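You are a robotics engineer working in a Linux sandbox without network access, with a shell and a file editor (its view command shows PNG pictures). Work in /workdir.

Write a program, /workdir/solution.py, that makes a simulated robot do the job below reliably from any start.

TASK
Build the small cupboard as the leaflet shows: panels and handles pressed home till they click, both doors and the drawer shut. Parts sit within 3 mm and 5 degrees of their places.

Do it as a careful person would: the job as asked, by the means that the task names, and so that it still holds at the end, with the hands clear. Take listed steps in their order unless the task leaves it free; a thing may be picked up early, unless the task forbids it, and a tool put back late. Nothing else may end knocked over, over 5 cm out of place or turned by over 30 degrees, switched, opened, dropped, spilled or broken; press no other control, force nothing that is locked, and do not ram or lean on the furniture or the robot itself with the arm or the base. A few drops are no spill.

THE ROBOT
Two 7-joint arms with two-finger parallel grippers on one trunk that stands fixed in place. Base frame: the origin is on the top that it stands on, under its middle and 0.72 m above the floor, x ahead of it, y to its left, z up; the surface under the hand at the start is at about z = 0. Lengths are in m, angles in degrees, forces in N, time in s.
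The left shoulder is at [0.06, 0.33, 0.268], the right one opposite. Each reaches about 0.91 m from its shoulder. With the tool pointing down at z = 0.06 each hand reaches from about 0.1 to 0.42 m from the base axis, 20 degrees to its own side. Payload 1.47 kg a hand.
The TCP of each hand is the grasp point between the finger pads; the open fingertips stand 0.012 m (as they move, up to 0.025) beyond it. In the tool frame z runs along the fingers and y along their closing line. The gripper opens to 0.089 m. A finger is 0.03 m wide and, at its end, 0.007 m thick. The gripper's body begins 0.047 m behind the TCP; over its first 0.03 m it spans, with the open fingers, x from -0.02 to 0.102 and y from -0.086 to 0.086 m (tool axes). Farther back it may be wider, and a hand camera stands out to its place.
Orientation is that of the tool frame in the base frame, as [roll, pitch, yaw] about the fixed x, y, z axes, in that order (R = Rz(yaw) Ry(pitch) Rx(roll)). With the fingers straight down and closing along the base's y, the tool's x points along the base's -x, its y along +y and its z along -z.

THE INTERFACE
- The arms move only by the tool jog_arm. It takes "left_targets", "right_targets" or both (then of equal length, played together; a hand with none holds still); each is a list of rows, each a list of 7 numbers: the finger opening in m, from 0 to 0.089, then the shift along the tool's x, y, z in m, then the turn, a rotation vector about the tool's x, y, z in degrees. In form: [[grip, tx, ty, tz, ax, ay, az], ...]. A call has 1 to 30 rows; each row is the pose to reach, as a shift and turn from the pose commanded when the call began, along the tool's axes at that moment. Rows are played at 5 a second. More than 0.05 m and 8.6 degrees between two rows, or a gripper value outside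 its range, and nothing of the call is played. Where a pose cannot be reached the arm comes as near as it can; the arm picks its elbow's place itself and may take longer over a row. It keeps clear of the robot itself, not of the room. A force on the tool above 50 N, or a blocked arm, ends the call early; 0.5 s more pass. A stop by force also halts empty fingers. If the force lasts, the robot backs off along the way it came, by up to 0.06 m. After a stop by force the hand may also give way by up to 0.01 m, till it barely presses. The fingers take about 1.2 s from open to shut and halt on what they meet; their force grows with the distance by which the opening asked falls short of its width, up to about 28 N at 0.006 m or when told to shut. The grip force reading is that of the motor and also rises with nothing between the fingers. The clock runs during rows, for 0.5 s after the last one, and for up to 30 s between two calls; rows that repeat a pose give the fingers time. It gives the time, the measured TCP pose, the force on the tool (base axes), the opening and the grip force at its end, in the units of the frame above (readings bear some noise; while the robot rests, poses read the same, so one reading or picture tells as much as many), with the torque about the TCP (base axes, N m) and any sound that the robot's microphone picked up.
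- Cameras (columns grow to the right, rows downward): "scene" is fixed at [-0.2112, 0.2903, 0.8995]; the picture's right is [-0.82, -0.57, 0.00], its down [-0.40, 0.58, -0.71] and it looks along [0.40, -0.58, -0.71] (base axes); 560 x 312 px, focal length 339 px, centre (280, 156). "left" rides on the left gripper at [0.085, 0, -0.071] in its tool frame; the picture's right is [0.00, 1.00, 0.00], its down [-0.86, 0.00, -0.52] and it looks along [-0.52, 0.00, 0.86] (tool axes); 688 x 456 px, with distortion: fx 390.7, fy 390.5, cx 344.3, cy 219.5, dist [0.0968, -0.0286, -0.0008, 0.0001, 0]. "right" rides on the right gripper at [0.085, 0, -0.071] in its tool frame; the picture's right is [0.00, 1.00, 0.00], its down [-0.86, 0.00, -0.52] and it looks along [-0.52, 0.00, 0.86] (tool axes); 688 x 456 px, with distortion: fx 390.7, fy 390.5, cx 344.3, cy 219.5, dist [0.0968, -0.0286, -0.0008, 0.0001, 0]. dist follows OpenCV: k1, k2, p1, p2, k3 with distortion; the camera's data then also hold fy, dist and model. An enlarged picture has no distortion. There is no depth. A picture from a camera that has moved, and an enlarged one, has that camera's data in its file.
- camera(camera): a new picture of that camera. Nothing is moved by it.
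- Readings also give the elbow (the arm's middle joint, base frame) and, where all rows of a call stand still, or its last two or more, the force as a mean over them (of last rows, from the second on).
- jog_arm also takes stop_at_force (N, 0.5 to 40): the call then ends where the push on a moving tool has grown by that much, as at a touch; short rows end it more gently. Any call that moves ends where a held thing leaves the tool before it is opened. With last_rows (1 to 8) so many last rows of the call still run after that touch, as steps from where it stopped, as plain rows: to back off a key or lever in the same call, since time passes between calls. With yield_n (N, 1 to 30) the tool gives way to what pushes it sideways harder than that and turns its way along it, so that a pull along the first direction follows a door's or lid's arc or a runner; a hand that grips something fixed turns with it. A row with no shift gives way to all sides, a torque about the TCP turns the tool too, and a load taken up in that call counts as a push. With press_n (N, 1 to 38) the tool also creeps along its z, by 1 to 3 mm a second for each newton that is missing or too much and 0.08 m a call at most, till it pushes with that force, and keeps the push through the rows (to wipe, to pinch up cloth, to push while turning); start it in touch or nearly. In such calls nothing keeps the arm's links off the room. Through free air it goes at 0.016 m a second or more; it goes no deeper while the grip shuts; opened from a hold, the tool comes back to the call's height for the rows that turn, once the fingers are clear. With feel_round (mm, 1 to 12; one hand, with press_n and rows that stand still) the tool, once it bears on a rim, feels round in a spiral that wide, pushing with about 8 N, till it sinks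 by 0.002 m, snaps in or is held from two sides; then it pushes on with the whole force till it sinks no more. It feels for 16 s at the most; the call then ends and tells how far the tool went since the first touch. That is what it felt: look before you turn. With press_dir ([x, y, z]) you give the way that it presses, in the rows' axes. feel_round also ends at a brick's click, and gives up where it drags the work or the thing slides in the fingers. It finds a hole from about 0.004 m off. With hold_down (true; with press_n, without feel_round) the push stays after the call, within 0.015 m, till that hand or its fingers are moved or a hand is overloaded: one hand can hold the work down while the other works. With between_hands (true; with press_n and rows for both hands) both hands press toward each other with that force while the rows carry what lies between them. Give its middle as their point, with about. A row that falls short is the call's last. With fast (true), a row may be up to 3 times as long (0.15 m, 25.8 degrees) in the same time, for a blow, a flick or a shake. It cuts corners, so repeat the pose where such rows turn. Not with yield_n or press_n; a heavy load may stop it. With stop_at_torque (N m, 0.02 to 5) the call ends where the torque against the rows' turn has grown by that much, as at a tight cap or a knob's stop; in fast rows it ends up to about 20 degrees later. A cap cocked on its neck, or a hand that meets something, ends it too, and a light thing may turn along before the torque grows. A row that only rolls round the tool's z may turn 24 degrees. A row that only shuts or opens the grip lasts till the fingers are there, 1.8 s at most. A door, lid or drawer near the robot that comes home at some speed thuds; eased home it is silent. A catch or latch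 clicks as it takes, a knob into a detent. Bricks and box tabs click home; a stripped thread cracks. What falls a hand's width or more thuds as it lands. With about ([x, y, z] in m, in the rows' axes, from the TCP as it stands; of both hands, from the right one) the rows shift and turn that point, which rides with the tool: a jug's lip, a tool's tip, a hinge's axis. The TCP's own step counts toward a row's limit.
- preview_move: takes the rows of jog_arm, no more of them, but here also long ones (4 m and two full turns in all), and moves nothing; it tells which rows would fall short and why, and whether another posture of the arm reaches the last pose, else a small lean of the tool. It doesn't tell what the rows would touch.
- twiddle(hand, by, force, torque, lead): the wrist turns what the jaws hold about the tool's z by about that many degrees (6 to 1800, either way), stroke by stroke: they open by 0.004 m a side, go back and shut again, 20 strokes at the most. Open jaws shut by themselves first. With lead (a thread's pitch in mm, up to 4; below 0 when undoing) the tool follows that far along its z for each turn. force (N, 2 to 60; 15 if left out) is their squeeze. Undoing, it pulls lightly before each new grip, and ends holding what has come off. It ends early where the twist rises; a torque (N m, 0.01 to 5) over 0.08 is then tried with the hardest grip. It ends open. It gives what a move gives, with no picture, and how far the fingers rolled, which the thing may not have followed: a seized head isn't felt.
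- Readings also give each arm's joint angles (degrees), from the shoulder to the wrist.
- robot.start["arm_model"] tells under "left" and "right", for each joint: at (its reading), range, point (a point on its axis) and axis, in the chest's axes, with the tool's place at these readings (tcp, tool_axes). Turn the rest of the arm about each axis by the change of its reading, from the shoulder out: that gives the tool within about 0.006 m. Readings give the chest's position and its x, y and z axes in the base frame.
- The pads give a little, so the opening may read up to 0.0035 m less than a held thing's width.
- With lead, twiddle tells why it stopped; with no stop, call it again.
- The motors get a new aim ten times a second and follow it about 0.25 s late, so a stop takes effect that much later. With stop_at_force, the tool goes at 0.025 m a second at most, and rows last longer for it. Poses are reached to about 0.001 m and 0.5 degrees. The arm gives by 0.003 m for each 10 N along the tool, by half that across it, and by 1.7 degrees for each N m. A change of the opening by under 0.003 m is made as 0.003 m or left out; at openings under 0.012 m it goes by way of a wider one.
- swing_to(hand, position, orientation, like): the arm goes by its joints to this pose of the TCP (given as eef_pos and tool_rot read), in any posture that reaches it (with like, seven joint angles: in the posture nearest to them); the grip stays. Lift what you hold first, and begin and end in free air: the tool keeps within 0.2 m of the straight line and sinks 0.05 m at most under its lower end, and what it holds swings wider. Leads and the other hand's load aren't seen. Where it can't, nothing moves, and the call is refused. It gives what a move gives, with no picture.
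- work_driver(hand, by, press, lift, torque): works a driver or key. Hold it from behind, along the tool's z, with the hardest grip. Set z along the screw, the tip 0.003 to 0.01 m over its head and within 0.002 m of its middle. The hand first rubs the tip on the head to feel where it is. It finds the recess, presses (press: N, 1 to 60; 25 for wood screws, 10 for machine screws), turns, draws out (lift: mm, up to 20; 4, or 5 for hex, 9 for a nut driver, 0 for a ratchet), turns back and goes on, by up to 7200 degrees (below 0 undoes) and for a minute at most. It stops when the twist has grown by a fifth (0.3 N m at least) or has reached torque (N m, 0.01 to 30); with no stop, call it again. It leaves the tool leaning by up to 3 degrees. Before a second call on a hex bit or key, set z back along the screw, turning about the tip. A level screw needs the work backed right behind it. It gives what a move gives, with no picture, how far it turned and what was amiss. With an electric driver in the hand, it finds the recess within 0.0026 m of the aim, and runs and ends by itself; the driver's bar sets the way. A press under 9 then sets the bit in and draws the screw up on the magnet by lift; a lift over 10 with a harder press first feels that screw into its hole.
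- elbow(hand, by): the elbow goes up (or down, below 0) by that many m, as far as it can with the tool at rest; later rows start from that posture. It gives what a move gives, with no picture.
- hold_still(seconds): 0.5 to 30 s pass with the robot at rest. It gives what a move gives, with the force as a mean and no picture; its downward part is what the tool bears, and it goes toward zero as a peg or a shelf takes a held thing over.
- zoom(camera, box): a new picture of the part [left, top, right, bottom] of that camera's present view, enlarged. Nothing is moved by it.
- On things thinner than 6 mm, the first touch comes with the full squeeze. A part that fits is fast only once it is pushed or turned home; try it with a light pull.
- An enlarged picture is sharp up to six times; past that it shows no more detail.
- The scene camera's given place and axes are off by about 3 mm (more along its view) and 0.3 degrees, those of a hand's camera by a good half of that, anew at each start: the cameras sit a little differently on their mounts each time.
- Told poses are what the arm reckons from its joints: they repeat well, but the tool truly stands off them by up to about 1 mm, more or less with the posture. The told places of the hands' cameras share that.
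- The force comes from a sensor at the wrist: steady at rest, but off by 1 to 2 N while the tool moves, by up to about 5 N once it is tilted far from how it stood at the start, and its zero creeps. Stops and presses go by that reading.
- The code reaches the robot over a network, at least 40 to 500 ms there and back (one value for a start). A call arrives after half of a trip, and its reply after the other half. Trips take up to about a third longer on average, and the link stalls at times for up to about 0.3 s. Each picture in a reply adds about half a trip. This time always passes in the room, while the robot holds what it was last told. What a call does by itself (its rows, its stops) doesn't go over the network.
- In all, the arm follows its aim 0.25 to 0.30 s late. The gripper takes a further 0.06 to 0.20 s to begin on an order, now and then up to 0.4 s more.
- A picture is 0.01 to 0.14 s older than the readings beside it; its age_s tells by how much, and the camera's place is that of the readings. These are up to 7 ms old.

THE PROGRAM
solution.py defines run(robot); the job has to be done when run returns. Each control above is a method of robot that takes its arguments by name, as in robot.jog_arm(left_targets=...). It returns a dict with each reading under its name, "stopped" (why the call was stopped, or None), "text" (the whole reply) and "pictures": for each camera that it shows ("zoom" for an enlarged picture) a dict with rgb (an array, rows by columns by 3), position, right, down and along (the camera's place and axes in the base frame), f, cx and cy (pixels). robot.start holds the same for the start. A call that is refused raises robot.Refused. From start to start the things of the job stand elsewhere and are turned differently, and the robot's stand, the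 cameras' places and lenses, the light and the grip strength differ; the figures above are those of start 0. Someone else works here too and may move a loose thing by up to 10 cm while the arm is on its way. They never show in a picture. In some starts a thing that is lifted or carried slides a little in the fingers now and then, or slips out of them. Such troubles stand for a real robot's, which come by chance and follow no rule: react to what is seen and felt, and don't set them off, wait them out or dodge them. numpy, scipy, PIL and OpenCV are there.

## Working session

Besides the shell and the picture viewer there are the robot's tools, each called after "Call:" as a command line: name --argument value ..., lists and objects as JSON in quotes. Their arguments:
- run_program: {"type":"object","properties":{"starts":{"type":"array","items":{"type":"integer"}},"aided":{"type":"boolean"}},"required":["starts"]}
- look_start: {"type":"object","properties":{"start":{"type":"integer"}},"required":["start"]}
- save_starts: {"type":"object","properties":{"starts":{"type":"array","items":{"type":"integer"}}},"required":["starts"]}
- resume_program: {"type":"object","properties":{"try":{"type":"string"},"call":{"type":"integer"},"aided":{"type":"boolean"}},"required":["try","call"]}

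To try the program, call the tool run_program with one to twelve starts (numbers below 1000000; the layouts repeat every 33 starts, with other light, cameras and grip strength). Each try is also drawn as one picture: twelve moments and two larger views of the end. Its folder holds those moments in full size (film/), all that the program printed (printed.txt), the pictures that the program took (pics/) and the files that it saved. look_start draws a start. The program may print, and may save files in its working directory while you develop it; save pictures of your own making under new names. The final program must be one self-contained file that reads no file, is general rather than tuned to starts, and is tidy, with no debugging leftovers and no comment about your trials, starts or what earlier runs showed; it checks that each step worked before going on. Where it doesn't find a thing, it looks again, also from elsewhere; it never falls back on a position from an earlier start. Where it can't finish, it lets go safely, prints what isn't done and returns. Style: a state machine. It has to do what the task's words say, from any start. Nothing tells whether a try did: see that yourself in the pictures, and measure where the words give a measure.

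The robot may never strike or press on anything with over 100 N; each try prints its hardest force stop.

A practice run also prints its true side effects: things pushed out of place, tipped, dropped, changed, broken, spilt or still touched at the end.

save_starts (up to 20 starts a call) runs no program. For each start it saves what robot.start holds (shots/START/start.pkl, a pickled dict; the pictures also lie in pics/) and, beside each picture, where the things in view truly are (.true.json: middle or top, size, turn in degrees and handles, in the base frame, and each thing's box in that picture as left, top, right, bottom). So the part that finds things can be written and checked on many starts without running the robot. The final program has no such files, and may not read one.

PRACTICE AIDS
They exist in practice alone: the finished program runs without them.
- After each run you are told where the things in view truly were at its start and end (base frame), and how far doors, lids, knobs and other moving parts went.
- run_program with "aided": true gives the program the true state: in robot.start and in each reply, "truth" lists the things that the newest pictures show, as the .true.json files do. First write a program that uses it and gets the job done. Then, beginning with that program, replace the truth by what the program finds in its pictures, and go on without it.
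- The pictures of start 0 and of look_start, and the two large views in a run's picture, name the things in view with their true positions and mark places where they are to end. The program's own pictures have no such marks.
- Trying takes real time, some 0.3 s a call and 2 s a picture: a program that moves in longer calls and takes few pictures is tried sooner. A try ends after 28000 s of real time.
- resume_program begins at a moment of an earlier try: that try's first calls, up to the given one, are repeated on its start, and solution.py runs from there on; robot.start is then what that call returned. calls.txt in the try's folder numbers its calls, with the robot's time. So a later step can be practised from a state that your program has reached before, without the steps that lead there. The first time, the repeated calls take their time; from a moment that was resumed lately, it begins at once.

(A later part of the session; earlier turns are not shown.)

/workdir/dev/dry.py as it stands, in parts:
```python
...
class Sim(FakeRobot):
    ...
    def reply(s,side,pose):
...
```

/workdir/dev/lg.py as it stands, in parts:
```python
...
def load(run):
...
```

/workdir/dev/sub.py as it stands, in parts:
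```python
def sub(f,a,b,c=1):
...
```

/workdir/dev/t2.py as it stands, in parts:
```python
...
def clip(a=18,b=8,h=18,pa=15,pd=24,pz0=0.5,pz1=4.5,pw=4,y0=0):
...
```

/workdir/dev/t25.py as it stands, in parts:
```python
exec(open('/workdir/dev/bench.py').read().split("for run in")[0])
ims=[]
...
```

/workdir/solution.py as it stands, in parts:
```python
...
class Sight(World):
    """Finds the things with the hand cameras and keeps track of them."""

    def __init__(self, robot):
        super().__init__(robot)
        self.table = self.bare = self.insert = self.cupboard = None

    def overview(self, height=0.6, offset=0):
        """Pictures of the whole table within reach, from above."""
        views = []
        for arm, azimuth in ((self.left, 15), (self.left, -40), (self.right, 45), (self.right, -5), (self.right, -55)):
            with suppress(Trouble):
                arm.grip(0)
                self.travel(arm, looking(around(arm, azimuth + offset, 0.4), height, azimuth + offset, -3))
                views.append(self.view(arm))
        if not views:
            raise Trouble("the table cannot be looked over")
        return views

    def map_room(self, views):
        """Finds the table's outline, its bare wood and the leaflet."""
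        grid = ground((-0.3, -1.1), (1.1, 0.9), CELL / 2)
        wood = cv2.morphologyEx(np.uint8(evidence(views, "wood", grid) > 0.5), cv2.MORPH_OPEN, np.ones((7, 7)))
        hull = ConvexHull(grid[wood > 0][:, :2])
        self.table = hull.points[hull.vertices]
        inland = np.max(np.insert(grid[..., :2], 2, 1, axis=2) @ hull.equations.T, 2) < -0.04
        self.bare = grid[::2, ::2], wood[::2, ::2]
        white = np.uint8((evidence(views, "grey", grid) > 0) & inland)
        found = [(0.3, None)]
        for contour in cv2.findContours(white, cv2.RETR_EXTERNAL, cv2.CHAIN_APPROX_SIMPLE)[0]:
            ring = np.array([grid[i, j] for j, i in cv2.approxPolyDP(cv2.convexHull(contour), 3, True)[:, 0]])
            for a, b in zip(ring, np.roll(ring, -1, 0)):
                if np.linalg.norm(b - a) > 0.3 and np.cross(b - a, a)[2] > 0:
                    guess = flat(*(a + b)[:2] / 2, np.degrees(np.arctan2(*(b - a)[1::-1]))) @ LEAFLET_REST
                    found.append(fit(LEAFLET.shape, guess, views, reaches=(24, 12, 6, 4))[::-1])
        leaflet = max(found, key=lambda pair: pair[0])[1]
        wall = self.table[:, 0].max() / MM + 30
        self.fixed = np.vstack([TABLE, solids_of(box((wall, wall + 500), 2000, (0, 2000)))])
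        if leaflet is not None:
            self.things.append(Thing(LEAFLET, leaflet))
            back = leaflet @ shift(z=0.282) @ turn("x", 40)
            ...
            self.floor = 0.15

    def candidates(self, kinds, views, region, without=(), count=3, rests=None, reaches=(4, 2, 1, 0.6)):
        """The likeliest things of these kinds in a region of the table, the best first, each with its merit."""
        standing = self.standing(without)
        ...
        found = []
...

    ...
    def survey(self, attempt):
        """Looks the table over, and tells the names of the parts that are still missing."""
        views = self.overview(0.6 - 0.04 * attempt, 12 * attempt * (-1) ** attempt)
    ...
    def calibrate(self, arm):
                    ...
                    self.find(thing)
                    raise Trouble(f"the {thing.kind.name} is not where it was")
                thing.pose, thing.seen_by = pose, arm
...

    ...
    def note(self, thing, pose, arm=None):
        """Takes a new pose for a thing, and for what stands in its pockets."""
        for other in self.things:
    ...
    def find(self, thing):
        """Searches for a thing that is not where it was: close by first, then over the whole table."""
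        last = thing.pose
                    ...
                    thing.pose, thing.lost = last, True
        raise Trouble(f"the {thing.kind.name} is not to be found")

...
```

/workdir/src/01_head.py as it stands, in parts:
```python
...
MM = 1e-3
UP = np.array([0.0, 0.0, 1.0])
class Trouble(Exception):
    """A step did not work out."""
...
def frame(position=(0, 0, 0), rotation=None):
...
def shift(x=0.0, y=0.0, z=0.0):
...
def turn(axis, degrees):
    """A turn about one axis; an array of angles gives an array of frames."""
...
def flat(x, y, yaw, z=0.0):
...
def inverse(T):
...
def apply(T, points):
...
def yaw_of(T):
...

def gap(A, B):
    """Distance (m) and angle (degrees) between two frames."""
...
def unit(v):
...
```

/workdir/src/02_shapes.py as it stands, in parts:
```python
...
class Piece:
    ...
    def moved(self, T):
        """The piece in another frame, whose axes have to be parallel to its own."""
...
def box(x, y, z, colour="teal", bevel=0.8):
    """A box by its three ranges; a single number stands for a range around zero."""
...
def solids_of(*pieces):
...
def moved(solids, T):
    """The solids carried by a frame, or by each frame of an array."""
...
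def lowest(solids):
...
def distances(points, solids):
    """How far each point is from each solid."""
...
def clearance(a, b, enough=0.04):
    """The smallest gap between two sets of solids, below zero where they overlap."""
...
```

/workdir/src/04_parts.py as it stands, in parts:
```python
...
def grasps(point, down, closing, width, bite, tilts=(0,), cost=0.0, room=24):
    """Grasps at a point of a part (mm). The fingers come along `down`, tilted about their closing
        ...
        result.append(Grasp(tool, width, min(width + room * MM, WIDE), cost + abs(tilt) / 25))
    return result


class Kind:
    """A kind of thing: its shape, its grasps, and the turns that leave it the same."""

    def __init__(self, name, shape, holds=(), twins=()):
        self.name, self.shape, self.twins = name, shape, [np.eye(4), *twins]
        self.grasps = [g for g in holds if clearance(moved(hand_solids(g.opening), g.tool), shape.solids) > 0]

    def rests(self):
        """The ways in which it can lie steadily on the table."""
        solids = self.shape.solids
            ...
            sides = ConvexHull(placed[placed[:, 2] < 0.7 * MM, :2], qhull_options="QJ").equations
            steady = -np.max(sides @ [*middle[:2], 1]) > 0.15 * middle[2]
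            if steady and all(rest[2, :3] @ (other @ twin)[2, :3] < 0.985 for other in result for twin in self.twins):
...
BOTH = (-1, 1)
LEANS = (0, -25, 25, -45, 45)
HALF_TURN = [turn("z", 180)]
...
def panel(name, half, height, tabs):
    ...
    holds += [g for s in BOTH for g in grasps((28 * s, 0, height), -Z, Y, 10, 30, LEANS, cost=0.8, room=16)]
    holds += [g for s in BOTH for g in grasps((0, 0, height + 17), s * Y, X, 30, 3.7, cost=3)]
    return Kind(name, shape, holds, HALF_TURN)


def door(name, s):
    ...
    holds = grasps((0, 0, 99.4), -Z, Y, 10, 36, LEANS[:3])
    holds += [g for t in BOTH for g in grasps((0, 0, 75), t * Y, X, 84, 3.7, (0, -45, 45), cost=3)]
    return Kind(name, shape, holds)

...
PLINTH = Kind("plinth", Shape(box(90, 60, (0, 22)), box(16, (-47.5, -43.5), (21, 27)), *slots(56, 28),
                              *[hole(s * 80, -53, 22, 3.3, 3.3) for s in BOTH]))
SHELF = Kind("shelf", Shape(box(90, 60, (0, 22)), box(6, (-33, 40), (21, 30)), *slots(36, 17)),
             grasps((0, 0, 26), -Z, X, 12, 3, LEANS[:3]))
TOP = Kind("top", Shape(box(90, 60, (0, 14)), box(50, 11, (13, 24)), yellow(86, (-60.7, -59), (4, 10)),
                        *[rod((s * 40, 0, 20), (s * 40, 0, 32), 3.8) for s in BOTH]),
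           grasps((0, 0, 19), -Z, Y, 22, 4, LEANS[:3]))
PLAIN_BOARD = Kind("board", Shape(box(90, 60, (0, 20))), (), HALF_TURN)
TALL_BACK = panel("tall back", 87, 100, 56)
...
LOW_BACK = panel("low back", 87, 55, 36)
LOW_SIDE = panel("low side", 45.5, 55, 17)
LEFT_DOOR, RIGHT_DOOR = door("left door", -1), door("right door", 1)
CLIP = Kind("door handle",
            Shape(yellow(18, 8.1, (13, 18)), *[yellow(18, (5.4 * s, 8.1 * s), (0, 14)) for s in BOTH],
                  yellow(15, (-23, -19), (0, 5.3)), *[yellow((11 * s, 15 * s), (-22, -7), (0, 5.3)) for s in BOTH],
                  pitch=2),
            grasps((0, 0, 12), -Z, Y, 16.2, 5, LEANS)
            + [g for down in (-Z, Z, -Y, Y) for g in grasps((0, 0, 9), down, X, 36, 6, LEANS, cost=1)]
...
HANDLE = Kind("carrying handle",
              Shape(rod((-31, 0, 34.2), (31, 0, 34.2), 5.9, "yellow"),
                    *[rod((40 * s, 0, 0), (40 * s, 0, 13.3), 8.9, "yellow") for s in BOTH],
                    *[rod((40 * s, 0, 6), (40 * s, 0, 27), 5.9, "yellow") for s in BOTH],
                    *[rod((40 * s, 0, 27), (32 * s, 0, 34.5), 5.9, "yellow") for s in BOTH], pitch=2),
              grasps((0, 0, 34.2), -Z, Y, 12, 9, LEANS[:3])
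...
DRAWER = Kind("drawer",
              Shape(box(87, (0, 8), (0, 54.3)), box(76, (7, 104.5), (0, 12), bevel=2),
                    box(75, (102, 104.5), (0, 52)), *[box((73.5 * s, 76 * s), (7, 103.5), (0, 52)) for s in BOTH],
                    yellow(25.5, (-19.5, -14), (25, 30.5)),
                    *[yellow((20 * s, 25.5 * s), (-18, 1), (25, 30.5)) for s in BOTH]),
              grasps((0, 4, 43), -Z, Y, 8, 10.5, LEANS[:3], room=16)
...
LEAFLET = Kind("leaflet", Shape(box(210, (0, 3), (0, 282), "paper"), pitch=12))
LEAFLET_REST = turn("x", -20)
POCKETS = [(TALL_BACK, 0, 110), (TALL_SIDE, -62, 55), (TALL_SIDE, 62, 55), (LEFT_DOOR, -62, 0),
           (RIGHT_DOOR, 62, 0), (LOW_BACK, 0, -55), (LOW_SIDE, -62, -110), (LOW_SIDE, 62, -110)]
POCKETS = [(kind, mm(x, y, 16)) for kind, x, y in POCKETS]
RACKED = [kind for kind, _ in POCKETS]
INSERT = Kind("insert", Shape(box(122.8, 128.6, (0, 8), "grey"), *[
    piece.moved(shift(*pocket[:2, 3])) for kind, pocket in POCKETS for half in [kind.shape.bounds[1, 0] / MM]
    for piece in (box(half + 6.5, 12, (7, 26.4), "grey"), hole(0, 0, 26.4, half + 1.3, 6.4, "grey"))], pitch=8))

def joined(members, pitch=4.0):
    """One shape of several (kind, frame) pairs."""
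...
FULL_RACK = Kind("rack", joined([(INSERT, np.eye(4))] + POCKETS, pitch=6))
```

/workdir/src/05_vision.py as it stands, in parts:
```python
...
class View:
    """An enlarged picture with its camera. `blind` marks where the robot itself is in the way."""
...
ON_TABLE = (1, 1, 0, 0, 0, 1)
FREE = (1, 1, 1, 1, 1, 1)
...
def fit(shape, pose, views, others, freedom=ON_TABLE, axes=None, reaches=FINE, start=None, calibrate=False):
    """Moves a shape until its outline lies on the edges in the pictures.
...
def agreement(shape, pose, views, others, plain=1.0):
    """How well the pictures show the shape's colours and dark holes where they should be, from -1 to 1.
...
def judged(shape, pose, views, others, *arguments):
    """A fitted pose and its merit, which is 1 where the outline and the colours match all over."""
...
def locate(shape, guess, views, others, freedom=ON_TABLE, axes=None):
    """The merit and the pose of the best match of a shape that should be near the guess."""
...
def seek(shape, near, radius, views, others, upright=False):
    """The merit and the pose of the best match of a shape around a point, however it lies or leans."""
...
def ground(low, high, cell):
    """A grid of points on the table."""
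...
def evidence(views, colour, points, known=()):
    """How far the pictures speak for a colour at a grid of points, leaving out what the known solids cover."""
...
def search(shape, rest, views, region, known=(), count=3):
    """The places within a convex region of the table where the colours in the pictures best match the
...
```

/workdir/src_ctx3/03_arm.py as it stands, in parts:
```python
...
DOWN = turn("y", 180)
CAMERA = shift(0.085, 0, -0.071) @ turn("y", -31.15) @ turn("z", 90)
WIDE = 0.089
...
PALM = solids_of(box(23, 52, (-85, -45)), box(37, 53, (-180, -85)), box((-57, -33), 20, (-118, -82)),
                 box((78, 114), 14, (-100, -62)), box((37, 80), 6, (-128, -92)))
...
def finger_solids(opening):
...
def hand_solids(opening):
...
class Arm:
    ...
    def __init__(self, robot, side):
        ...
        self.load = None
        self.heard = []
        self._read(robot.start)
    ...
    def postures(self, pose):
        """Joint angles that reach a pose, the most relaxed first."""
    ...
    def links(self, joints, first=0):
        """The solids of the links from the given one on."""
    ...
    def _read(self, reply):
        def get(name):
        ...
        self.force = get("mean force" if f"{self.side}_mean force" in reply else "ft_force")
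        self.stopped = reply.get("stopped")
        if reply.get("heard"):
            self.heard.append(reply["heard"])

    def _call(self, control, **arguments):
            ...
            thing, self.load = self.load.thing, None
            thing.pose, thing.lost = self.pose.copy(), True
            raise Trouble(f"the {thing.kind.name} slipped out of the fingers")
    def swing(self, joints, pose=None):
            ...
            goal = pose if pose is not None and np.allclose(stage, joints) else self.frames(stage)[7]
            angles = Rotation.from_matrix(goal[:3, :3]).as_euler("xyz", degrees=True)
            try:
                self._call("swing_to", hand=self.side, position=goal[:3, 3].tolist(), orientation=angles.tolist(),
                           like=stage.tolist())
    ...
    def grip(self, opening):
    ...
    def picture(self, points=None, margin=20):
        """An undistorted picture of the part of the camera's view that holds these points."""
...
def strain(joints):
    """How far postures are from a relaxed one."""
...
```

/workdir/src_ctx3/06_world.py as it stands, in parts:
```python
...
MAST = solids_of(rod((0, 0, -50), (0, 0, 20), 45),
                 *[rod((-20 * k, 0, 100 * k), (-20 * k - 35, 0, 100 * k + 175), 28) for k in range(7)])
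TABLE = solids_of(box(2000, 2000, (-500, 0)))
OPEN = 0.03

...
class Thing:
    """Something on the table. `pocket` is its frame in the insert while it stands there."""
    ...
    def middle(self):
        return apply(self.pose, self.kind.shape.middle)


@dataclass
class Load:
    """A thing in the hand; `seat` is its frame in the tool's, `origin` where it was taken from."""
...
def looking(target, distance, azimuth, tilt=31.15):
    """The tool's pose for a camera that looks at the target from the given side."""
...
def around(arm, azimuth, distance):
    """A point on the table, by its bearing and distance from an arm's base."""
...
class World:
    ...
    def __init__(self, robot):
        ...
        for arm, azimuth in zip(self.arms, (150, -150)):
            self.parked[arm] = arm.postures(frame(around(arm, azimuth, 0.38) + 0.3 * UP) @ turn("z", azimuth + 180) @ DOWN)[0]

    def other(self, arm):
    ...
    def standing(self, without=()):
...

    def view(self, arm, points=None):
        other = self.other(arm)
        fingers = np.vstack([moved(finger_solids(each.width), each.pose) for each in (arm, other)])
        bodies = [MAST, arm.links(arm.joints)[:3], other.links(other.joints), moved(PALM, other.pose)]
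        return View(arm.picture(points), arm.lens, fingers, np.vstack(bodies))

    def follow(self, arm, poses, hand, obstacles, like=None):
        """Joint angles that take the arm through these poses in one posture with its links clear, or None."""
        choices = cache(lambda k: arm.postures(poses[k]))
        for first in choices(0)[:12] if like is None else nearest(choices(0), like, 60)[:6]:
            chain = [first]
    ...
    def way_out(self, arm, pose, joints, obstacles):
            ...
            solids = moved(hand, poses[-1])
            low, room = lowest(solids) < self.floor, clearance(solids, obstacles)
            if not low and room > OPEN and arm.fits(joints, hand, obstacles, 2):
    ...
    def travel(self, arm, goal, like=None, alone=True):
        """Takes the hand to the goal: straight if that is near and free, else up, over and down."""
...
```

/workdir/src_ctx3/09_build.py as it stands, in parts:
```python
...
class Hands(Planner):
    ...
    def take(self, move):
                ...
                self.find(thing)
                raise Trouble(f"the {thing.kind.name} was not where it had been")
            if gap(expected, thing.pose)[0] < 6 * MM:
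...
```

View /workdir/start0/pics/000_scene.png

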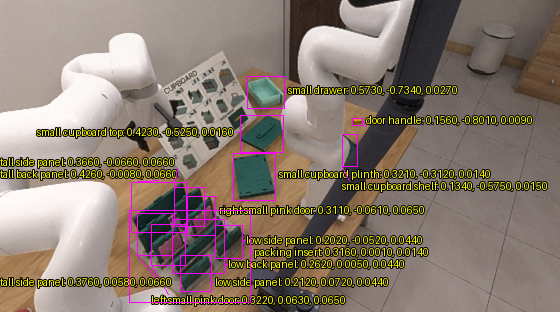

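```bash
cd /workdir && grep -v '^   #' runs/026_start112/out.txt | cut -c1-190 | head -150
```

```text
  v4 cand 0.54 rack 375,373,-96 | 0.43 rack 376,373,85
  v4 cand 0.78 drawer 453,-282,-153 | 0.27 drawer 500,-375,27 | 0.21 drawer 481,49,92 | 0.17 drawer 378,28,-88
  v4 cand 0.89 carryi 186,-424,29t97 | 0.74 carryi 199,-436,30 | 0.74 carryi 199,-436,-150 | 0.61 carryi 180,-261,111 | 0.61 carryi 180,-261,-69
  v4 cand 0.91 door h 146,-234,-2 | 0.91 door h 184,-294,-71 | 0.75 door h 149,-229,-37 | 0.73 door h 141,-237,89 | 0.70 door h 183,-287,-7
  v4 cand 0.82 board 244,104,-165 | 0.82 board 244,104,15 | 0.82 board 233,-109,159 | 0.82 board 233,-109,-21 | 0.77 board 435,43,93
  v5 cand 0.96 plinth 243,102,-164 | 0.83 top 243,100,-164 | 0.74 plinth 242,102,16 | 0.61 shelf 242,102,16 | 0.60 shelf 242,102,-164
  v6 cand 0.94 shelf 232,-108,159 | 0.78 shelf 232,-108,-21 | 0.73 top 231,-109,159 | 0.57 top 235,-102,-21
  v7 cand 0.92 top 435,43,93 | 0.72 top 433,43,-87
#31 t81 PLAN tall back left g0 cost 0.4 final True q [ -4   2   0 136   0  41  80] -> [ 54 -14   0 152   0  41  70]
  v11 calibrate [-0.1 -0.3  0. ] [0.  0.  0.1] q0.93 [ 0.4  1.1 -1.3 -1.4 -1.8 -1.5]
  v15 calibrate [-0.8  0.9  0. ] [ 0.   0.  -0.2] q0.95 [ 1.  -1.1 -0.5 -4.8  0.8 -0.3]
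  v16 l observe insert [0.8 4.4 0. ] [0.  0.  0.5] q0.76 err [0.4 5.7] -0.1 
#57 t132 PLAN tall back left g0 cost 0.2 final True q [ -4   3   0 135   0  41  80] -> [ 54 -13   0 152   0  41  70]
  v17 l observe tall back [ 0.  -0.5  0. ] [ 3.2 -0.  -0.1] q1.00 err [0.2 3. ] -0.2 
      h1.4 (0, 0)
The tall back is in. True
  v18 l observe cupboard [ 1.7 -0.1  0. ] [ 0.   0.  -0.1] q0.94 err [0.3 0.7] -0.3 
   truth: cup [-0.1 -0.7] -0.3 | tall back [ 0.3 51.9 72. ] y0 t0
#80 t174 PLAN tall side left g0 cost 0.1 final True q [  3  -7   0 147   0  40  88] -> [ 38 -15   0 154   0  41 -35]
  v19 l observe tall side [ 0.8 -2.7  0. ] [0.4 0.  0.1] q0.85 err [1.  0.9] -0.1 
      h1.6 (0, 0)
The tall side is in. True
  v20 l observe cupboard [0.8 0.1 0. ] [ 0.   0.  -0.3] q0.89 err [0.1 1.1] 0.4 
   truth: cup [ 0.2 -1. ] 0.4 | tall side [-82.7   0.4  72. ] y-179 t0
#105 t223 PLAN tall side left g0 cost 0.1 final True q [-14  -3   0 142   0  40  70] -> [ 67 -30   0 165   0  44  -6]
  v21 l observe tall side [ 0.4 -3.1  0. ] [ 0.2 -0.   0. ] q0.99 err [0.1 0.7] -0.1 
      h1.0 (0, 0)
The tall side is in. True
  v22 l observe cupboard [0.4 0.1 0. ] [0.  0.  0.4] q0.89 err [0.2 0.2] 0.8 
   truth: cup [-0.1 -0.2] 0.8 | tall side [81.7 -0.2 72. ] y-180 t0 | tall side [-82.   -0.8  72. ] y-179 t0
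#128 t267 PLAN left door left g0 cost 0.2 final True q [-17 -12   0 152   0  39  67] -> [ 38 -30   0 166   0  44  54]
  v23 l observe left door [ 3.6 -5.   0. ] [-0.8 -0.  -0. ] q0.66 err [ 3.4 -1.3] -0.1 
  v24 l observe left door [-3.6  0.7  0. ] [ 0.3 -0.   0.1] q0.73 err [-0.2 -0.8] -0.0 
      h5.1 (0, 0)
      h4.6 (0, 0)
      h0.2 (0, 0)
The left door is in. 0.0
  v25 l observe cupboard [-0.1 -0.2  0. ] [0.  0.  0.2] q0.80 err [ 0.1 -0. ] -0.0 
   truth: cup [-0.1  0. ] -0.0 | left pink [-44.3 -52.8  71. ] y0 t0
#154 t314 PLAN right door left g0 cost 0.3 final True q [  3 -18   0 157   0  40  88] -> [ 56 -42   0 172   0  49  72]
  v26 l observe right door [ 0.3 -3.4  0. ] [0.2 0.  0.1] q0.76 err [0.6 0.4] -0.1 
      h0.2 (0, 0)
The right door is in. 0.0
  v27 l observe cupboard [-0.1  0.3  0. ] [0. 0. 0.] q0.89 err [0.  0.3] -0.0 
   truth: cup [ 0.  -0.3] -0.0 | left pink [-43.3 -53.1  71. ] y0 t0 | right pin [ 43.1 -52.9  71. ] y0 t0
#175 t356 PLAN door handle left g6 cost 2.6 final True q [73 39  0 94 28 58 53] -> [ 59 -45   0 172 -31  50 -84]
  v28 l observe door handle [0.3 5.7 0. ] [ 0.   0.  -0.4] q0.96 err [ 0.3 -0.6] 0.2 
The door handle is in. True
  v29 l observe cupboard [ 0.4 -0.5  0. ] [0.  0.  0.2] q0.95 err [0.8 0.7] 0.2 
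   truth: cup [-0.5 -0.9] 0.2 | door hand [-25.6 -60.3 112. ] y0 t0
#204 t408 PLAN door handle right g10 cost 3.8 final False q [  53  -10  -30  167  165  -21 -161] -> [ 35   8   0 146   0  25  -9]
  v30 r observe door handle [-4.2 -0.6  0. ] [ 0.   0.  -2.2] q0.97 err [ 0.2 -1.4] -0.1 
   REFUSED swing_to it found no way there; nothing moved
   REFUSED swing_to it found no way there; nothing moved
#228 t474 PLAN door handle left g5 cost 0.2 final True q [ 54  28   0 112   0  38   9] -> [  52  -44    0  169    0   55 -111]
  v31 l observe door handle [ 0.8 -0.4  0. ] [ 0.   0.  -0.3] q0.99 err [ 0.7 -0.2] -0.3 
The door handle is in. True
  v32 l observe cupboard [-0.6 -0.   0. ] [0.  0.  0.1] q0.95 err [0.2 0.7] 0.3 
   truth: cup [ 0.1 -0.7] 0.3 | door hand [-25.6 -60.3 112. ] y0 t0 | door hand [ 26.3 -60.6 112. ] y0 t0
#265 t544 PLAN shelf left g0 cost 0.1 final True q [ 68  17   0 128   0  34 -42] -> [ 51 -32   0 156   0  55 -22]
  v33 l observe shelf [-1.9  1.   0. ] [0. 0. 0.] q0.79 err [-0.7  1.7] -0.1 
      h2.0 (0, 0)
The shelf is in. True
  v34 l observe cupboard [ 0.5 -0.3  0. ] [ 0.  0. -0.] q0.96 err [0.6 0.4] 0.3 
   truth: cup [-0.5 -0.6] 0.3 | shelf [  0.   0. 137.] y0 t0
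#289 t587 PLAN low back left g0 cost 0.2 final True q [-10 -19   0 168   0  31  74] -> [ 55 -22   0 145   0  56  71]
  v35 l observe low back [ 0.  -1.4  0. ] [2.4 0.  0.1] q1.00 err [-0.4  1.3] -0.0 
      h0.4 (0, 0)
The low back is in. True
  v36 l observe cupboard [ 0.2 -0.2  0. ] [0.  0.  0.2] q0.86 err [0.8 0.3] 0.5 
   truth: cup [-0.7 -0.5] 0.5 | low back  [  0.3  51.9 171. ] y0 t0
#313 t630 PLAN low side right g0 cost 0.3 final True q [ 72  53   0  64   0  62 -12] -> [ 60  12   0 108   0  59 -46]
  v37 r observe insert [ 1.1 -4.4  0. ] [0.  0.  0.2] q0.93 err [ 0.6 -0.7] 0.0 
#322 t653 PLAN low side right g0 cost 0.3 final True q [ 72  52   0  65   0  61 -12] -> [ 60  12   0 108   0  59 -46]
  v38 r observe cupboard [ 0.7 -1.   0. ] [ 0.   0.  -0.3] q0.80 err [ 1.5 -0.8] 0.1 
#324 t658 PLAN low side right g0 cost 0.1 final True q [ 72  52   0  65   0  61 -12] -> [ 60  12   0 108   0  59 -45]
  v39 r observe low side [-1.5 -0.7  0. ] [-0.3 -0.  -0.2] q1.00 err [-0.6 -1.2] -0.2 
      h0.5 (0, 0)
The low side is in. True
  v40 r observe cupboard [-0.1  0.4  0. ] [ 0.   0.  -0.3] q0.73 err [ 0.5 -0. ] -0.2 
   truth: cup [-0.5 -0.1] -0.2 | low side  [-82.3  -0.3 171. ] y0 t0
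#349 t710 PLAN low side left g0 cost 0.8 final True q [-50 -30  30 173  25  36  39] -> [ 68 -39   0 157   0  62  -6]
  v41 l observe insert [-1.1  1.6  0. ] [ 0.   0.  -0.1] q0.93 err [-0.5  0.9] -0.1 
#355 t729 PLAN low side left g0 cost 0.4 final True q [-28 -27   0 173   0  33  56] -> [ 68 -39   0 157   0  62  -6]
  v42 l observe cupboard [-0.5  0.9  0. ] [0.  0.  0.4] q0.86 err [-0.   0.9] 0.3 
#357 t734 PLAN low side left g0 cost 0.2 final True q [-28 -27   0 173   0  33  56] -> [ 68 -38   0 156   0  61  -5]
  v43 l observe low side [ 0.2 -0.6  0. ] [ 0.2 -0.   0.1] q1.00 err [0.3 0.2] 0.0 
      h5.2 (0, 0)
      h0.7 (0, 0)
The low side is in. True
  v44 l observe cupboard [0.1 0.1 0. ] [0.  0.  0.1] q0.82 err [0.1 0.9] 0.4 
   truth: cup [ 0.1 -0.9] 0.4 | low side  [ 82.3   0.3 171. ] y-180 t0 | low side  [-82.3  -0.3 171. ] y0 t0
#386 t784 PLAN top left g0 cost 0.1 final True q [ 37  18   0 128   0  33 -49] -> [ 51 -36   0 147   0  69  68]
  v45 l observe top [-1.   0.6  0. ] [ 0.   0.  -0.1] q1.00 err [-0.8 -0.5] -0.3 
      h4.4 (0, 0)
      h0.6 (0, 0)
The top is in. True
  v46 l observe cupboard [0.6 0.2 0. ] [ 0.   0.  -0.1] q0.92 err [0.4 0.2] 0.4 
   truth: cup [-0.4 -0.3] 0.4 | top [  0.  -0. 214.] y0 t0
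#412 t833 PLAN carrying handle right g8 cost 3.6 final False q [ -89    8    0  162 -132  -30   15] -> [ 24  15   0 133  78 104 117]
  v47 r observe carrying handle [-3.1 -0.2 -1.9] [ 0.   0.2 -0. ] q0.46 err [-0.7 -0.4] 0.6 NOT SEEN
  v49 cand 0.96 carryi 182,-424,29t97 | 0.42 carryi 200,-453,-152 | 0.42 carryi 200,-453,28 | 0.33 carryi 200,-459,-155t97 | 0.27 carryi 185,-414,115t97
  v50 cand 0.95 carryi 182,-424,30t97 | 0.32 carryi 218,-457,29 | 0.32 carryi 218,-457,-151 | 0.29 carryi 188,-416,112t97
Trouble: the carrying handle was not where it had been.
#432 t877 PLAN carrying handle right g8 cost 3.6 final False q [ -89    8    0  162 -133  -30   15] -> [ 24  15   0 133  78 104 117]
  v51 r observe carrying handle [ 0.4 -0.1 -0.7] [ 0.  -0.4  0.1] q0.50 err [-0.3 -0.5] 0.2 NOT SEEN
  v53 cand 0.96 carryi 182,-424,29t97 | 0.42 carryi 199,-453,28 | 0.42 carryi 199,-453,-152 | 0.34 carryi 200,-458,-154t97 | 0.28 carryi 185,-414,115t97
  v54 cand 0.94 carryi 182,-424,30t97 | 0.31 carryi 218,-457,29 | 0.30 carryi 218,-457,-150 | 0.28 carryi 187,-415,113t97
Trouble: the carrying handle was not where it had been.
#450 t913 PLAN carrying handle right g8 cost 3.6 final False q [ -89    8    0  162 -133  -30   15] -> [ 24  15   0 133  78 104 117]
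  v55 r observe carrying handle [ 4.7 -0.1 -0.5] [ 0.   0.7 -0.1] q0.51 err [ 4.4 -0.4] 1.3 
   REFUSED swing_to it found no way there; nothing moved
   REFUSED swing_to it found no way there; nothing moved
#470 t961 PLAN carrying handle left g0 cost 0.1 final True q [ 54 -28   0 137   0  70  71] -> [ 51 -37   0 142   0  75  68]
  v56 l observe carrying handle [-5.8 -4.7  0. ] [0.  0.  2.1] q0.86 err [-0.1  0.7] -0.5 
  v57 l observe carrying handle [ 0.1 -0.1  0. ] [0. 0. 0.] q0.88 err [-0.1  0.6] -0.5 
      h1.4 (0, 0)
The carrying handle is in. True
  v58 l observe cupboard [0.  0.3 0. ] [0. 0. 0.] q0.85 err [0.5 0.4] 0.4 
   truth: cup [-0.3 -0.5] 0.4 | carrying  [  0.  -0. 243.] y0 t0
#501 t1014 PLAN drawer right g1 cost 2.5 final True q [ 10  19   0 119  -7  64 -12] -> [64 28  0 82 18 86 44]
  v59 r observe cupboard [ 1.1 -0.7  0. ] [ 0.   0.  -0.6] q0.74 err [ 1.6 -0.3] -0.2 
#509 t1036 PLAN drawer right g1 cost 2.3 final True q [ 10  19   0 119  -7  64 -12] -> [64 28  0 82 18 86 45]
  v60 r observe drawer [-0.2 -0.6  0. ] [0.  0.  0.3] q0.91 err [-0.5 -0.5] 0.8 
The drawer is in. True
  v61 r observe cupboard [-7.6 -5.   0. ] [ 0.   0.  -5.8] q0.20 err [  1.4 -64.9] -1.0 NOT SEEN
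  v62 r observe cupboard [-2.5 -8.8  0. ] [ 0.   0.  -2.5] q0.18 err [  2.9 -68.5] 2.3 NOT SEEN
  v64 cand 0.42 cupboa 348,45,-180t90 | 0.34 cupboa 171,-4,-147t90 | 0.22 cupboa 208,-65,-92t90 | 0.16 cupboa 323,-46,109t90 | 0.01 cupboa 174,-28,40t90
  v66 cand 0.09 cupboa 342,56,-179t90 | 0.07 cupboa 285,43,7 | 0.06 cupboa 381,9,-20t90 | 0.05 cupboa 133,59,179t90 | -0.04 cupboa 380,76,28t90
  v71 cand 0.64 cupboa 256,43,-168 | 0.23 cupboa 316,693,-109t90 | 0.15 cupboa 254,43,11 | 0.13 cupboa 364,67,-169t90 | 0.10 cupboa 388,693,150t90
  v72 cand 0.69 cupboa 255,44,-169 | 0.42 cupboa 348,62,-169t90 | 0.11 cupboa 131,14,-166t90 | 0.06 cupboa 288,-45,-88t90
Trouble: the cupboard was not where it had been.
END calls 594 clock 1290 real 2060 cpu 201 views 73
```

```bash
cd /workdir && cat > /tmp/e1.py <<'EOF'
import sys; sys.path.insert(0,'/workdir/dev')
from sub import sub
# ---- head / arm
sub('src/01_head.py','''def gap(A, B):''','''def euler_angles(T):
    """Roll, pitch and yaw in degrees."""
    rest = turn("z", -yaw_of(T)) @ T
    return [*np.degrees(np.arctan2([-rest[1, 2], -rest[2, 0]], [rest[1, 1], rest[0, 0]])).tolist(), float(yaw_of(T))]


def gap(A, B):''')
sub('src/03_arm.py','''            angles = Rotation.from_matrix(goal[:3, :3]).as_euler("xyz", degrees=True)
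''','')
sub('src/03_arm.py','orientation=angles.tolist(),','orientation=euler_angles(goal),')
sub('src/03_arm.py','self.heard = []','self.heard = ""')
sub('src/03_arm.py','''        self.stopped = reply.get("stopped")
        if reply.get("heard"):
            self.heard.append(reply["heard"])
''','''        self.torque, self.stopped = get("torque"), reply.get("stopped")
        self.heard += str(reply.get("heard") or "")
''')
sub('src/03_arm.py','thing.pose, thing.lost = self.pose.copy(), True','thing.pose, thing.lost = self.pose, True')
# ---- parts
sub('src/04_parts.py','''    def rests(self):
        """The ways in which it can lie steadily on the table."""''','''    def rests(self, margin=0.15):
        """The ways in which it can lie on the table, with this margin against toppling."""''')
sub('src/04_parts.py','> 0.15 * middle[2]','> margin * middle[2]')
sub('src/04_parts.py','''        return result


X, Y, Z''','''        return result

    def laid(self, rest, point, yaw):
        """The pose in which it rests with its middle over a point."""
        return flat(*point[:2], yaw) @ frame(-apply(rest, self.shape.middle) * [1, 1, 0]) @ rest


X, Y, Z''')
sub('src/04_parts.py','''    holds += [g for s in BOTH for g in grasps((0, 0, height + 17), s * Y, X, 30, 3.7, cost=3)]
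''','''    holds += [g for s in BOTH for g in grasps((0, 0, height + 17), s * Y, X, 30, 3.7, cost=3)]
    holds += [g for s, t in product(BOTH, BOTH) for g in grasps((tabs * t, 0, -17), s * Y, X, 16, 3.7, cost=5, room=14)]
''')
sub('src/04_parts.py','''    holds += [g for t in BOTH for g in grasps((0, 0, 75), t * Y, X, 84, 3.7, (0, -45, 45), cost=3)]
''','''    holds += [g for t in BOTH for g in grasps((22 * t, 0, 99.4), -Z, Y, 10, 34, LEANS[3:], cost=0.8, room=16)]
    holds += [g for t in BOTH for z in (75, 25) for g in grasps((0, 0, z), t * Y, X, 84, 3.7, (0, -45, 45), cost=3)]
''')
sub('src/04_parts.py','''RACKED = [kind for kind, _ in POCKETS]
''','''RACKED = [kind for kind, _ in POCKETS]
DOORS = (LEFT_DOOR, RIGHT_DOOR)
''')
sub('src/04_parts.py','''def joined(members''','''def pockets_for(kind):
    """All the frames in the insert in which a part can stand. The long pockets have a pad where a low
    side has its tabs."""
    length = kind.shape.bounds[1, 0] - MM if kind in RACKED else np.inf
    return [pocket @ twin for own, pocket in POCKETS for twin in (np.eye(4), *HALF_TURN)
            if length < own.shape.bounds[1, 0] and not (kind is LOW_SIDE and own in (TALL_BACK, LOW_BACK))]


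def joined(members''')
# ---- world
sub('src/06_world.py','OPEN = 0.03','OPEN = 0.04')
sub('src/06_world.py','low, room = lowest(solids) < self.floor, clearance(solids, obstacles)','low, room = lowest(solids) < self.floor, clearance(solids, obstacles, OPEN + MM)')
sub('src/06_world.py','''    def view(self, arm, points=None):
        other = self.other(arm)
        fingers = np.vstack([moved(finger_solids(each.width), each.pose) for each in (arm, other)])
        bodies = [MAST, arm.links(arm.joints)[:3], other.links(other.joints), moved(PALM, other.pose)]
        return View(arm.picture(points), arm.lens, fingers, np.vstack(bodies))
''','''    def view(self, arm, points=None):
        """A picture from where the hand is: of these points, or of all that its camera sees."""
        other = self.other(arm)
        fingers = np.vstack([moved(finger_solids(each.width), each.pose) for each in (arm, other)])
        bodies = np.vstack([MAST, arm.links(arm.joints)[:3], other.links(other.joints), moved(PALM, other.pose)])
        if points is not None:
            rays = np.linspace((arm.pose @ CAMERA)[:3, 3], (points[:, None] + points) / 2, 16).reshape(-1, 3)
            bodies = bodies[distances(rays, bodies).min(0) < 0.015]
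        return View(arm.picture(points), arm.lens, fingers, bodies)
''')
sub('src/06_world.py','''            self.parked[arm] = arm.postures(frame(around(arm, azimuth, 0.38) + 0.3 * UP) @ turn("z", azimuth + 180) @ DOWN)[0]
''','''            aside = frame(around(arm, azimuth, 0.38) + 0.3 * UP) @ turn("z", azimuth + 180) @ DOWN
            self.parked[arm] = arm.postures(aside)[0]
''')
sub('src/06_world.py','''        return apply(self.pose, self.kind.shape.middle)
''','''        return apply(self.pose, self.kind.shape.middle)

    def surroundings(self, margin):
        return self.corners + margin * unit(self.corners - self.middle)
''')
EOF
python /tmp/e1.py && cat > src/07_sight.py <<'EOF'
# ---------------------------------------------------------------- finding things

BOARDS = (PLINTH, SHELF, TOP)
ROUGH = (6, 3, 2)
CELL = 10 * MM
SEEN = 0.62
ALL_SIDES = (20, 110, 200, 290)
FRONT = (290, 250, 325, 215)
IN_POCKET = (0.2, 0.15, 0, 0.5, 0, 0.15)


def square(centre, half):
    return centre[:2] + half * np.array(list(product(BOTH, BOTH)))


def by_merit(pair):
    return pair[0]


class Sight(World):
    """Finds the things with the hand cameras and keeps track of them."""

    def __init__(self, robot):
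        super().__init__(robot)
        self.table = self.bare = self.insert = self.cupboard = None

    # ---- the first look over the table

    def overview(self, height=0.6, offset=0):
        """Pictures of the whole table within reach, from above."""
        views = []
        for arm, azimuth in ((self.left, 15), (self.left, -40), (self.right, 45), (self.right, -5), (self.right, -55)):
            with suppress(Trouble):
                arm.grip(0)
                self.travel(arm, looking(around(arm, azimuth + offset, 0.4), height, azimuth + offset, -3))
                views.append(self.view(arm))
        if not views:
            raise Trouble("the table cannot be looked over")
        return views

    def map_room(self, views):
        """Finds the table's outline, its bare wood and the leaflet."""
        grid = ground((-0.3, -1.1), (1.1, 0.9), CELL / 2)
        wood = cv2.morphologyEx(np.uint8(evidence(views, "wood", grid) > 0.5), cv2.MORPH_OPEN, np.ones((7, 7)))
        hull = ConvexHull(grid[wood > 0][:, :2])
        self.table = hull.points[hull.vertices]
        inland = np.max(np.insert(grid[..., :2], 2, 1, axis=2) @ hull.equations.T, 2) < -0.04
        self.bare = grid[::2, ::2], wood[::2, ::2]
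        white = np.uint8((evidence(views, "grey", grid) > 0) & inland)
        found = [(0.3, None)]
        for contour in cv2.findContours(white, cv2.RETR_EXTERNAL, cv2.CHAIN_APPROX_SIMPLE)[0]:
            ring = np.array([grid[i, j] for j, i in cv2.approxPolyDP(cv2.convexHull(contour), 3, True)[:, 0]])
            for a, b in zip(ring, np.roll(ring, -1, 0)):
                if np.linalg.norm(b - a) > 0.3 and np.cross(b - a, a)[2] > 0:
                    guess = flat(*(a + b)[:2] / 2, np.degrees(np.arctan2(*(b - a)[1::-1]))) @ LEAFLET_REST
                    found.append(fit(LEAFLET.shape, guess, views, MAST, reaches=(24, 12, 6, 4))[::-1])
        leaflet = max(found, key=by_merit)[1]
        wall = self.table[:, 0].max() / MM + 30
        self.fixed = np.vstack([TABLE, solids_of(box((wall, wall + 500), 2000, (0, 2000)))])
        if leaflet is not None:
            self.things.append(Thing(LEAFLET, leaflet))
            back = leaflet @ shift(z=0.282) @ turn("x", 40)
            self.fixed = np.vstack([self.fixed, moved(solids_of(box(210, (0, 3), (-282, 0))), back)])
            self.floor = 0.15

    def candidates(self, kinds, views, region, without=(), count=3, rests=None, reaches=ROUGH):
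        """The likeliest things of these kinds in a region of the table, the best first, each with its merit."""
        others, found = self.blockers(*without), []
        doubt = 0.03 if all(view.lens.calibrated for view in views) else 0.2
        for kind in kinds:
            guesses = [guess for rest in rests or kind.rests()
                       for guess in search(kind.shape, rest, views, region, others, count)]
            for score, guess in sorted(guesses, key=by_merit, reverse=True)[:2 * count]:
                if score > 0.3:
                    pose, share = fit(kind.shape, guess, views, others, (1, 1, doubt, 0, 0, 1), reaches=reaches)
                    merit = (score + share + agreement(kind.shape, pose, views, others, 0.6)) / 3
                    found.append((merit, Thing(kind, shift(z=(guess - pose)[2, 3]) @ pose)))
        return sorted(found, key=by_merit, reverse=True)

    def count(self, kind):
        return sum(thing.kind is kind for thing in self.things)

    def vacant(self, thing):
        return all(clearance(thing.solids, other.solids) > -3 * MM for other in self.standing([thing]))

    def survey(self, attempt):
        """Looks the table over, and tells the names of the parts that are still missing."""
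        views = self.overview(0.6 - 0.04 * attempt, 12 * attempt * (-1) ** attempt)
        if not self.count(LEAFLET):
            self.map_room(views)
        upright = [np.eye(4)]
        if self.insert is None:
            for merit, rack in self.candidates([FULL_RACK], views, self.table, (), 2, upright)[:1]:
                if merit > 0.5:
                    self.insert = Thing(INSERT, rack.pose)
                    self.things += [self.insert] + [Thing(kind, rack.pose @ pocket, pocket) for kind, pocket in POCKETS]
        for kind, number in ((DRAWER, 1), (HANDLE, 1), (CLIP, 2)):
            if self.count(kind) < number:
                rests = None if attempt or kind is HANDLE else upright
                for merit, thing in self.candidates([kind], views, self.table, (), 4 * number, rests):
                    if merit > 0.48 and self.count(kind) < number and self.vacant(thing):
                        self.things.append(thing)
        boards = []
        for merit, board in self.candidates([PLAIN_BOARD], views, self.table, (), 10, upright):
            if merit > 0.45 and self.vacant(board):
                self.things.append(board)
                boards.append(board)
        for board in boards:
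            if kinds := [kind for kind in BOARDS if not self.count(kind)]:
                with suppress(Trouble):
                    self.recognise(board, kinds)
        self.things = [thing for thing in self.things if thing.kind is not PLAIN_BOARD]
        self.cupboard = next((thing for thing in self.things if thing.kind is PLINTH), None)
        grid, bare = self.bare
        for thing in self.things:
            if thing.kind.grasps and thing.pocket is None:
                bare[distances(grid.reshape(-1, 3), thing.solids).min(1).reshape(bare.shape) < 0.03] = 1
        wanted = [*RACKED, *BOARDS, DRAWER, HANDLE, CLIP, CLIP]
        return sorted({kind.name for kind in wanted if self.count(kind) < wanted.count(kind)})

    def recognise(self, board, kinds):
        """Looks at a board from one side after the other, until it is plain which it is and how it lies."""
        views = []
        for vantage in self.vantages(board)[:3]:
            views.append(self.look(*vantage, board.surroundings(0.035)))
            found = self.candidates(kinds, views, square(board.middle, 0.03), [board], 2, [np.eye(4)], (5, 2.5, 1.2))
            if not found or found[0][0] < 0.5:
                return
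            merit, best = found[0]
            rivals = [m for m, rival in found if rival.kind is not best.kind or gap(rival.pose, best.pose)[1] > 20]
            if merit > max(0.68, 0.05 + max(rivals, default=0)):
                board.kind, board.pose = best.kind, best.pose
                return

    # ---- close looks

    def vantages(self, thing, arms=None, distance=None, sides=ALL_SIDES):
        """Arms and poses for a close look at a thing from these sides, the easiest first."""
        corners = thing.corners
        target = np.r_[thing.middle[:2], max(corners[:, 2].max() - 0.03, 0.01)]
        distance = distance or np.clip(0.14 + 0.8 * np.ptp(corners[:, :2], axis=0).max(), 0.2, 0.31)
        found = []
        for arm, side in product(arms or self.arms, sides):
            obstacles, hand = self.obstacles(arm, planning=True), arm.hand() if arm.load else hand_solids(WIDE)
            for tilt, farther in ((31.15, 0), (12, 0), (45, 0.02), (45, 0.12)):
                pose = looking(target, distance + farther, yaw_of(thing.pose) + side, tilt)
                chain = clearance(moved(hand, pose), obstacles) > 0.02 and self.follow(arm, [pose], hand, obstacles)
                if chain:
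                    effort = np.abs(chain[0] - arm.joints).max() / 200 + strain(chain[0]) + (tilt != 31.15)
                    found.append((effort + (abs(side % 180 - 90) > 45), arm, pose, chain[0]))
                    break
        return [entry[1:] for entry in sorted(found, key=by_merit)]

    def go_looking(self, arm, pose, joints):
        if not arm.load:
            arm.grip(WIDE)
        self.travel(arm, pose, joints)

    def look(self, arm, pose, joints, points=None):
        self.go_looking(arm, pose, joints)
        return self.view(arm, points)

    def circle(self, vantages, points=None, count=3):
        """Pictures from several of these vantages, all by the arm that has the most of them."""
        arms, views = [arm for arm, _, _ in vantages], []
        best = max(arms, key=lambda arm: min(arms.count(arm), count), default=None)
        for vantage in sorted([v for v in vantages if v[0] is best][:count], key=lambda vantage: vantage[2][6]):
            with suppress(Trouble):
                views.append(self.look(*vantage, points))
        return best, views

    def blockers(self, *without):
        """The solids that may hide things: of the other things, and of what the hands hold."""
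        loads = [moved(arm.load.thing.kind.shape.solids, arm.pose @ arm.load.seat) for arm in self.arms
                 if arm.load and arm.load.thing not in without]
        return np.vstack([MAST, *loads, *[thing.solids for thing in self.standing(without)]])

    def whole(self, thing):
        """A thing's shape, the insert's with what stands in it, and the solids of all else."""
        if thing is not self.insert:
            return thing.kind.shape, self.blockers(thing)
        racked = [other for other in self.standing() if other.pocket is not None]
        return joined([(INSERT, np.eye(4))] + [(t.kind, t.pocket) for t in racked], 6), self.blockers(thing, *racked)

    def note(self, thing, pose, arm=None):
        """Takes a new pose for a thing, and for what stands in its pockets."""
        for other in self.things:
            if thing is self.insert and other.pocket is not None:
                other.pose = pose @ inverse(thing.pose) @ other.pose
        thing.pose, thing.seen_by, thing.lost = pose, arm, False

    def calibrate(self, arm):
        """Finds how the camera sits on its mount, from pictures of one board from all sides."""
        options = [(self.vantages(thing, [arm]), thing) for thing in self.standing()
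                   if thing is self.cupboard or thing.kind in BOARDS]
        vantages, thing = max(options, key=lambda option: (min(len(option[0]), 3), option[1] is self.cupboard))
        views = self.circle(vantages, thing.corners, 4)[1]
        if len(views) > 1:
            shape, others = self.whole(thing)
            pose, share = fit(shape, thing.pose, views, others, reaches=(8, 5, 3, 2, 1, 0.6), calibrate=True)
            if share < 0.6:
                arm.lens.mount[:] = 0
                self.find(thing)
                raise Trouble(f"the {thing.kind.name} was not where it had been")
            self.note(thing, pose, arm)
        arm.lens.calibrated = True

    def observe(self, thing, arm):
        """Fits a thing to a new picture from where the hand is. Gives the picture if the thing was there."""
        view = self.view(arm, thing.surroundings(0.003 if thing.seen_by else 0.015))
        shape, others = self.whole(thing)
        if thing.pocket is None:
            merit, pose = locate(shape, thing.pose, [view], others)
        else:
            upright = self.insert.pose @ thing.pocket
            merit, pose = locate(shape, upright, [view], others, IN_POCKET, upright)
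        if merit < SEEN:
            return None
        self.note(thing, pose, arm)
        return view

    def inspect(self, thing, vantages):
        """Measures where a thing stands from one of the first vantages, and gives the picture."""
        for arm, pose, joints in vantages[:3]:
            self.go_looking(arm, pose, joints)
            if view := self.observe(thing, arm):
                return view
        thing.lost = True
        raise Trouble(f"the {thing.kind.name} is not where it was")

    # ---- things that were moved or dropped

    def find(self, thing):
        """Searches for a thing that is not where it was: close by first, then over the whole table."""
        last, bulky = thing.pose, thing in (self.cupboard, self.insert)
        thing.pocket = thing.seen_by = None
        shape, others = self.whole(thing)
        for attempt in range(4):
            if attempt < 2:
                spot = Thing(PLAIN_BOARD, flat(*last[:2, 3], 45 * attempt))
                views = self.circle(self.vantages(spot, distance=0.45 + 0.1 * attempt))[1]
                guesses = [seek(shape, spot.middle, 0.25 + 0.15 * attempt, views, others, bulky)] if views else []
            else:
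                views = self.overview(0.68 - 0.04 * attempt, 12 * (attempt - 2))
                found = self.candidates([thing.kind], views, self.table, [thing], 3, [np.eye(4)] if bulky else None)
                guesses = [(merit, guess.pose) for merit, guess in found[:3]]
            if any(merit > 0.4 and self.confirm(thing, pose, bulky) for merit, pose in guesses):
                return
            self.note(thing, last)
            thing.lost = True
        raise Trouble(f"the {thing.kind.name} is not to be found")

    def confirm(self, thing, guess, upright):
        """Looks closely from several sides at where a thing seems to be, and tells whether it is there."""
        self.note(thing, guess)
        arm, views = self.circle(self.vantages(thing), thing.surroundings(0.03))
        if not views:
            return False
        kind, (shape, others) = thing.kind, self.whole(thing)
        merit, pose = max(locate(shape, guess, views, others, ON_TABLE if upright else FREE),
                          seek(shape, thing.middle, 0.06, views, others, upright), key=by_merit)
        if not upright:
            thing.pocket = self.pocket_at(kind, pose)
            for rest in [rest @ twin for rest in kind.rests(0.03) for twin in kind.twins]:
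                lying = kind.laid(rest, apply(pose, shape.middle), yaw_of(pose @ inverse(rest)))
                if np.abs(apply(lying, shape.corners) - apply(pose, shape.corners)).max() < 8 * MM:
                    merit, pose = max((merit - 0.08, pose), judged(shape, lying, views, others), key=by_merit)
                    break
        self.note(thing, pose, arm)
        return merit > SEEN - 0.05

    def pocket_at(self, kind, pose):
        """The frame of the pocket in which a part stands at this pose, or None."""
        return next((pocket for pocket in pockets_for(kind) for distance, angle in [gap(self.insert.pose @ pocket, pose)]
                     if distance < 6 * MM and angle < 15), None)


EOF
cat src/08_plan.py | head -5; grep -n "Thing\b" src/06_world.py | head -3
```

```text
# ---------------------------------------------------------------- the leaflet's steps, and which hand takes what

@dataclass(eq=False)
class Step:
    """A part's seat in the cupboard, the way to it (shifts in the cupboard's axes), the hardest push
10:class Thing:
37:    thing: Thing
```

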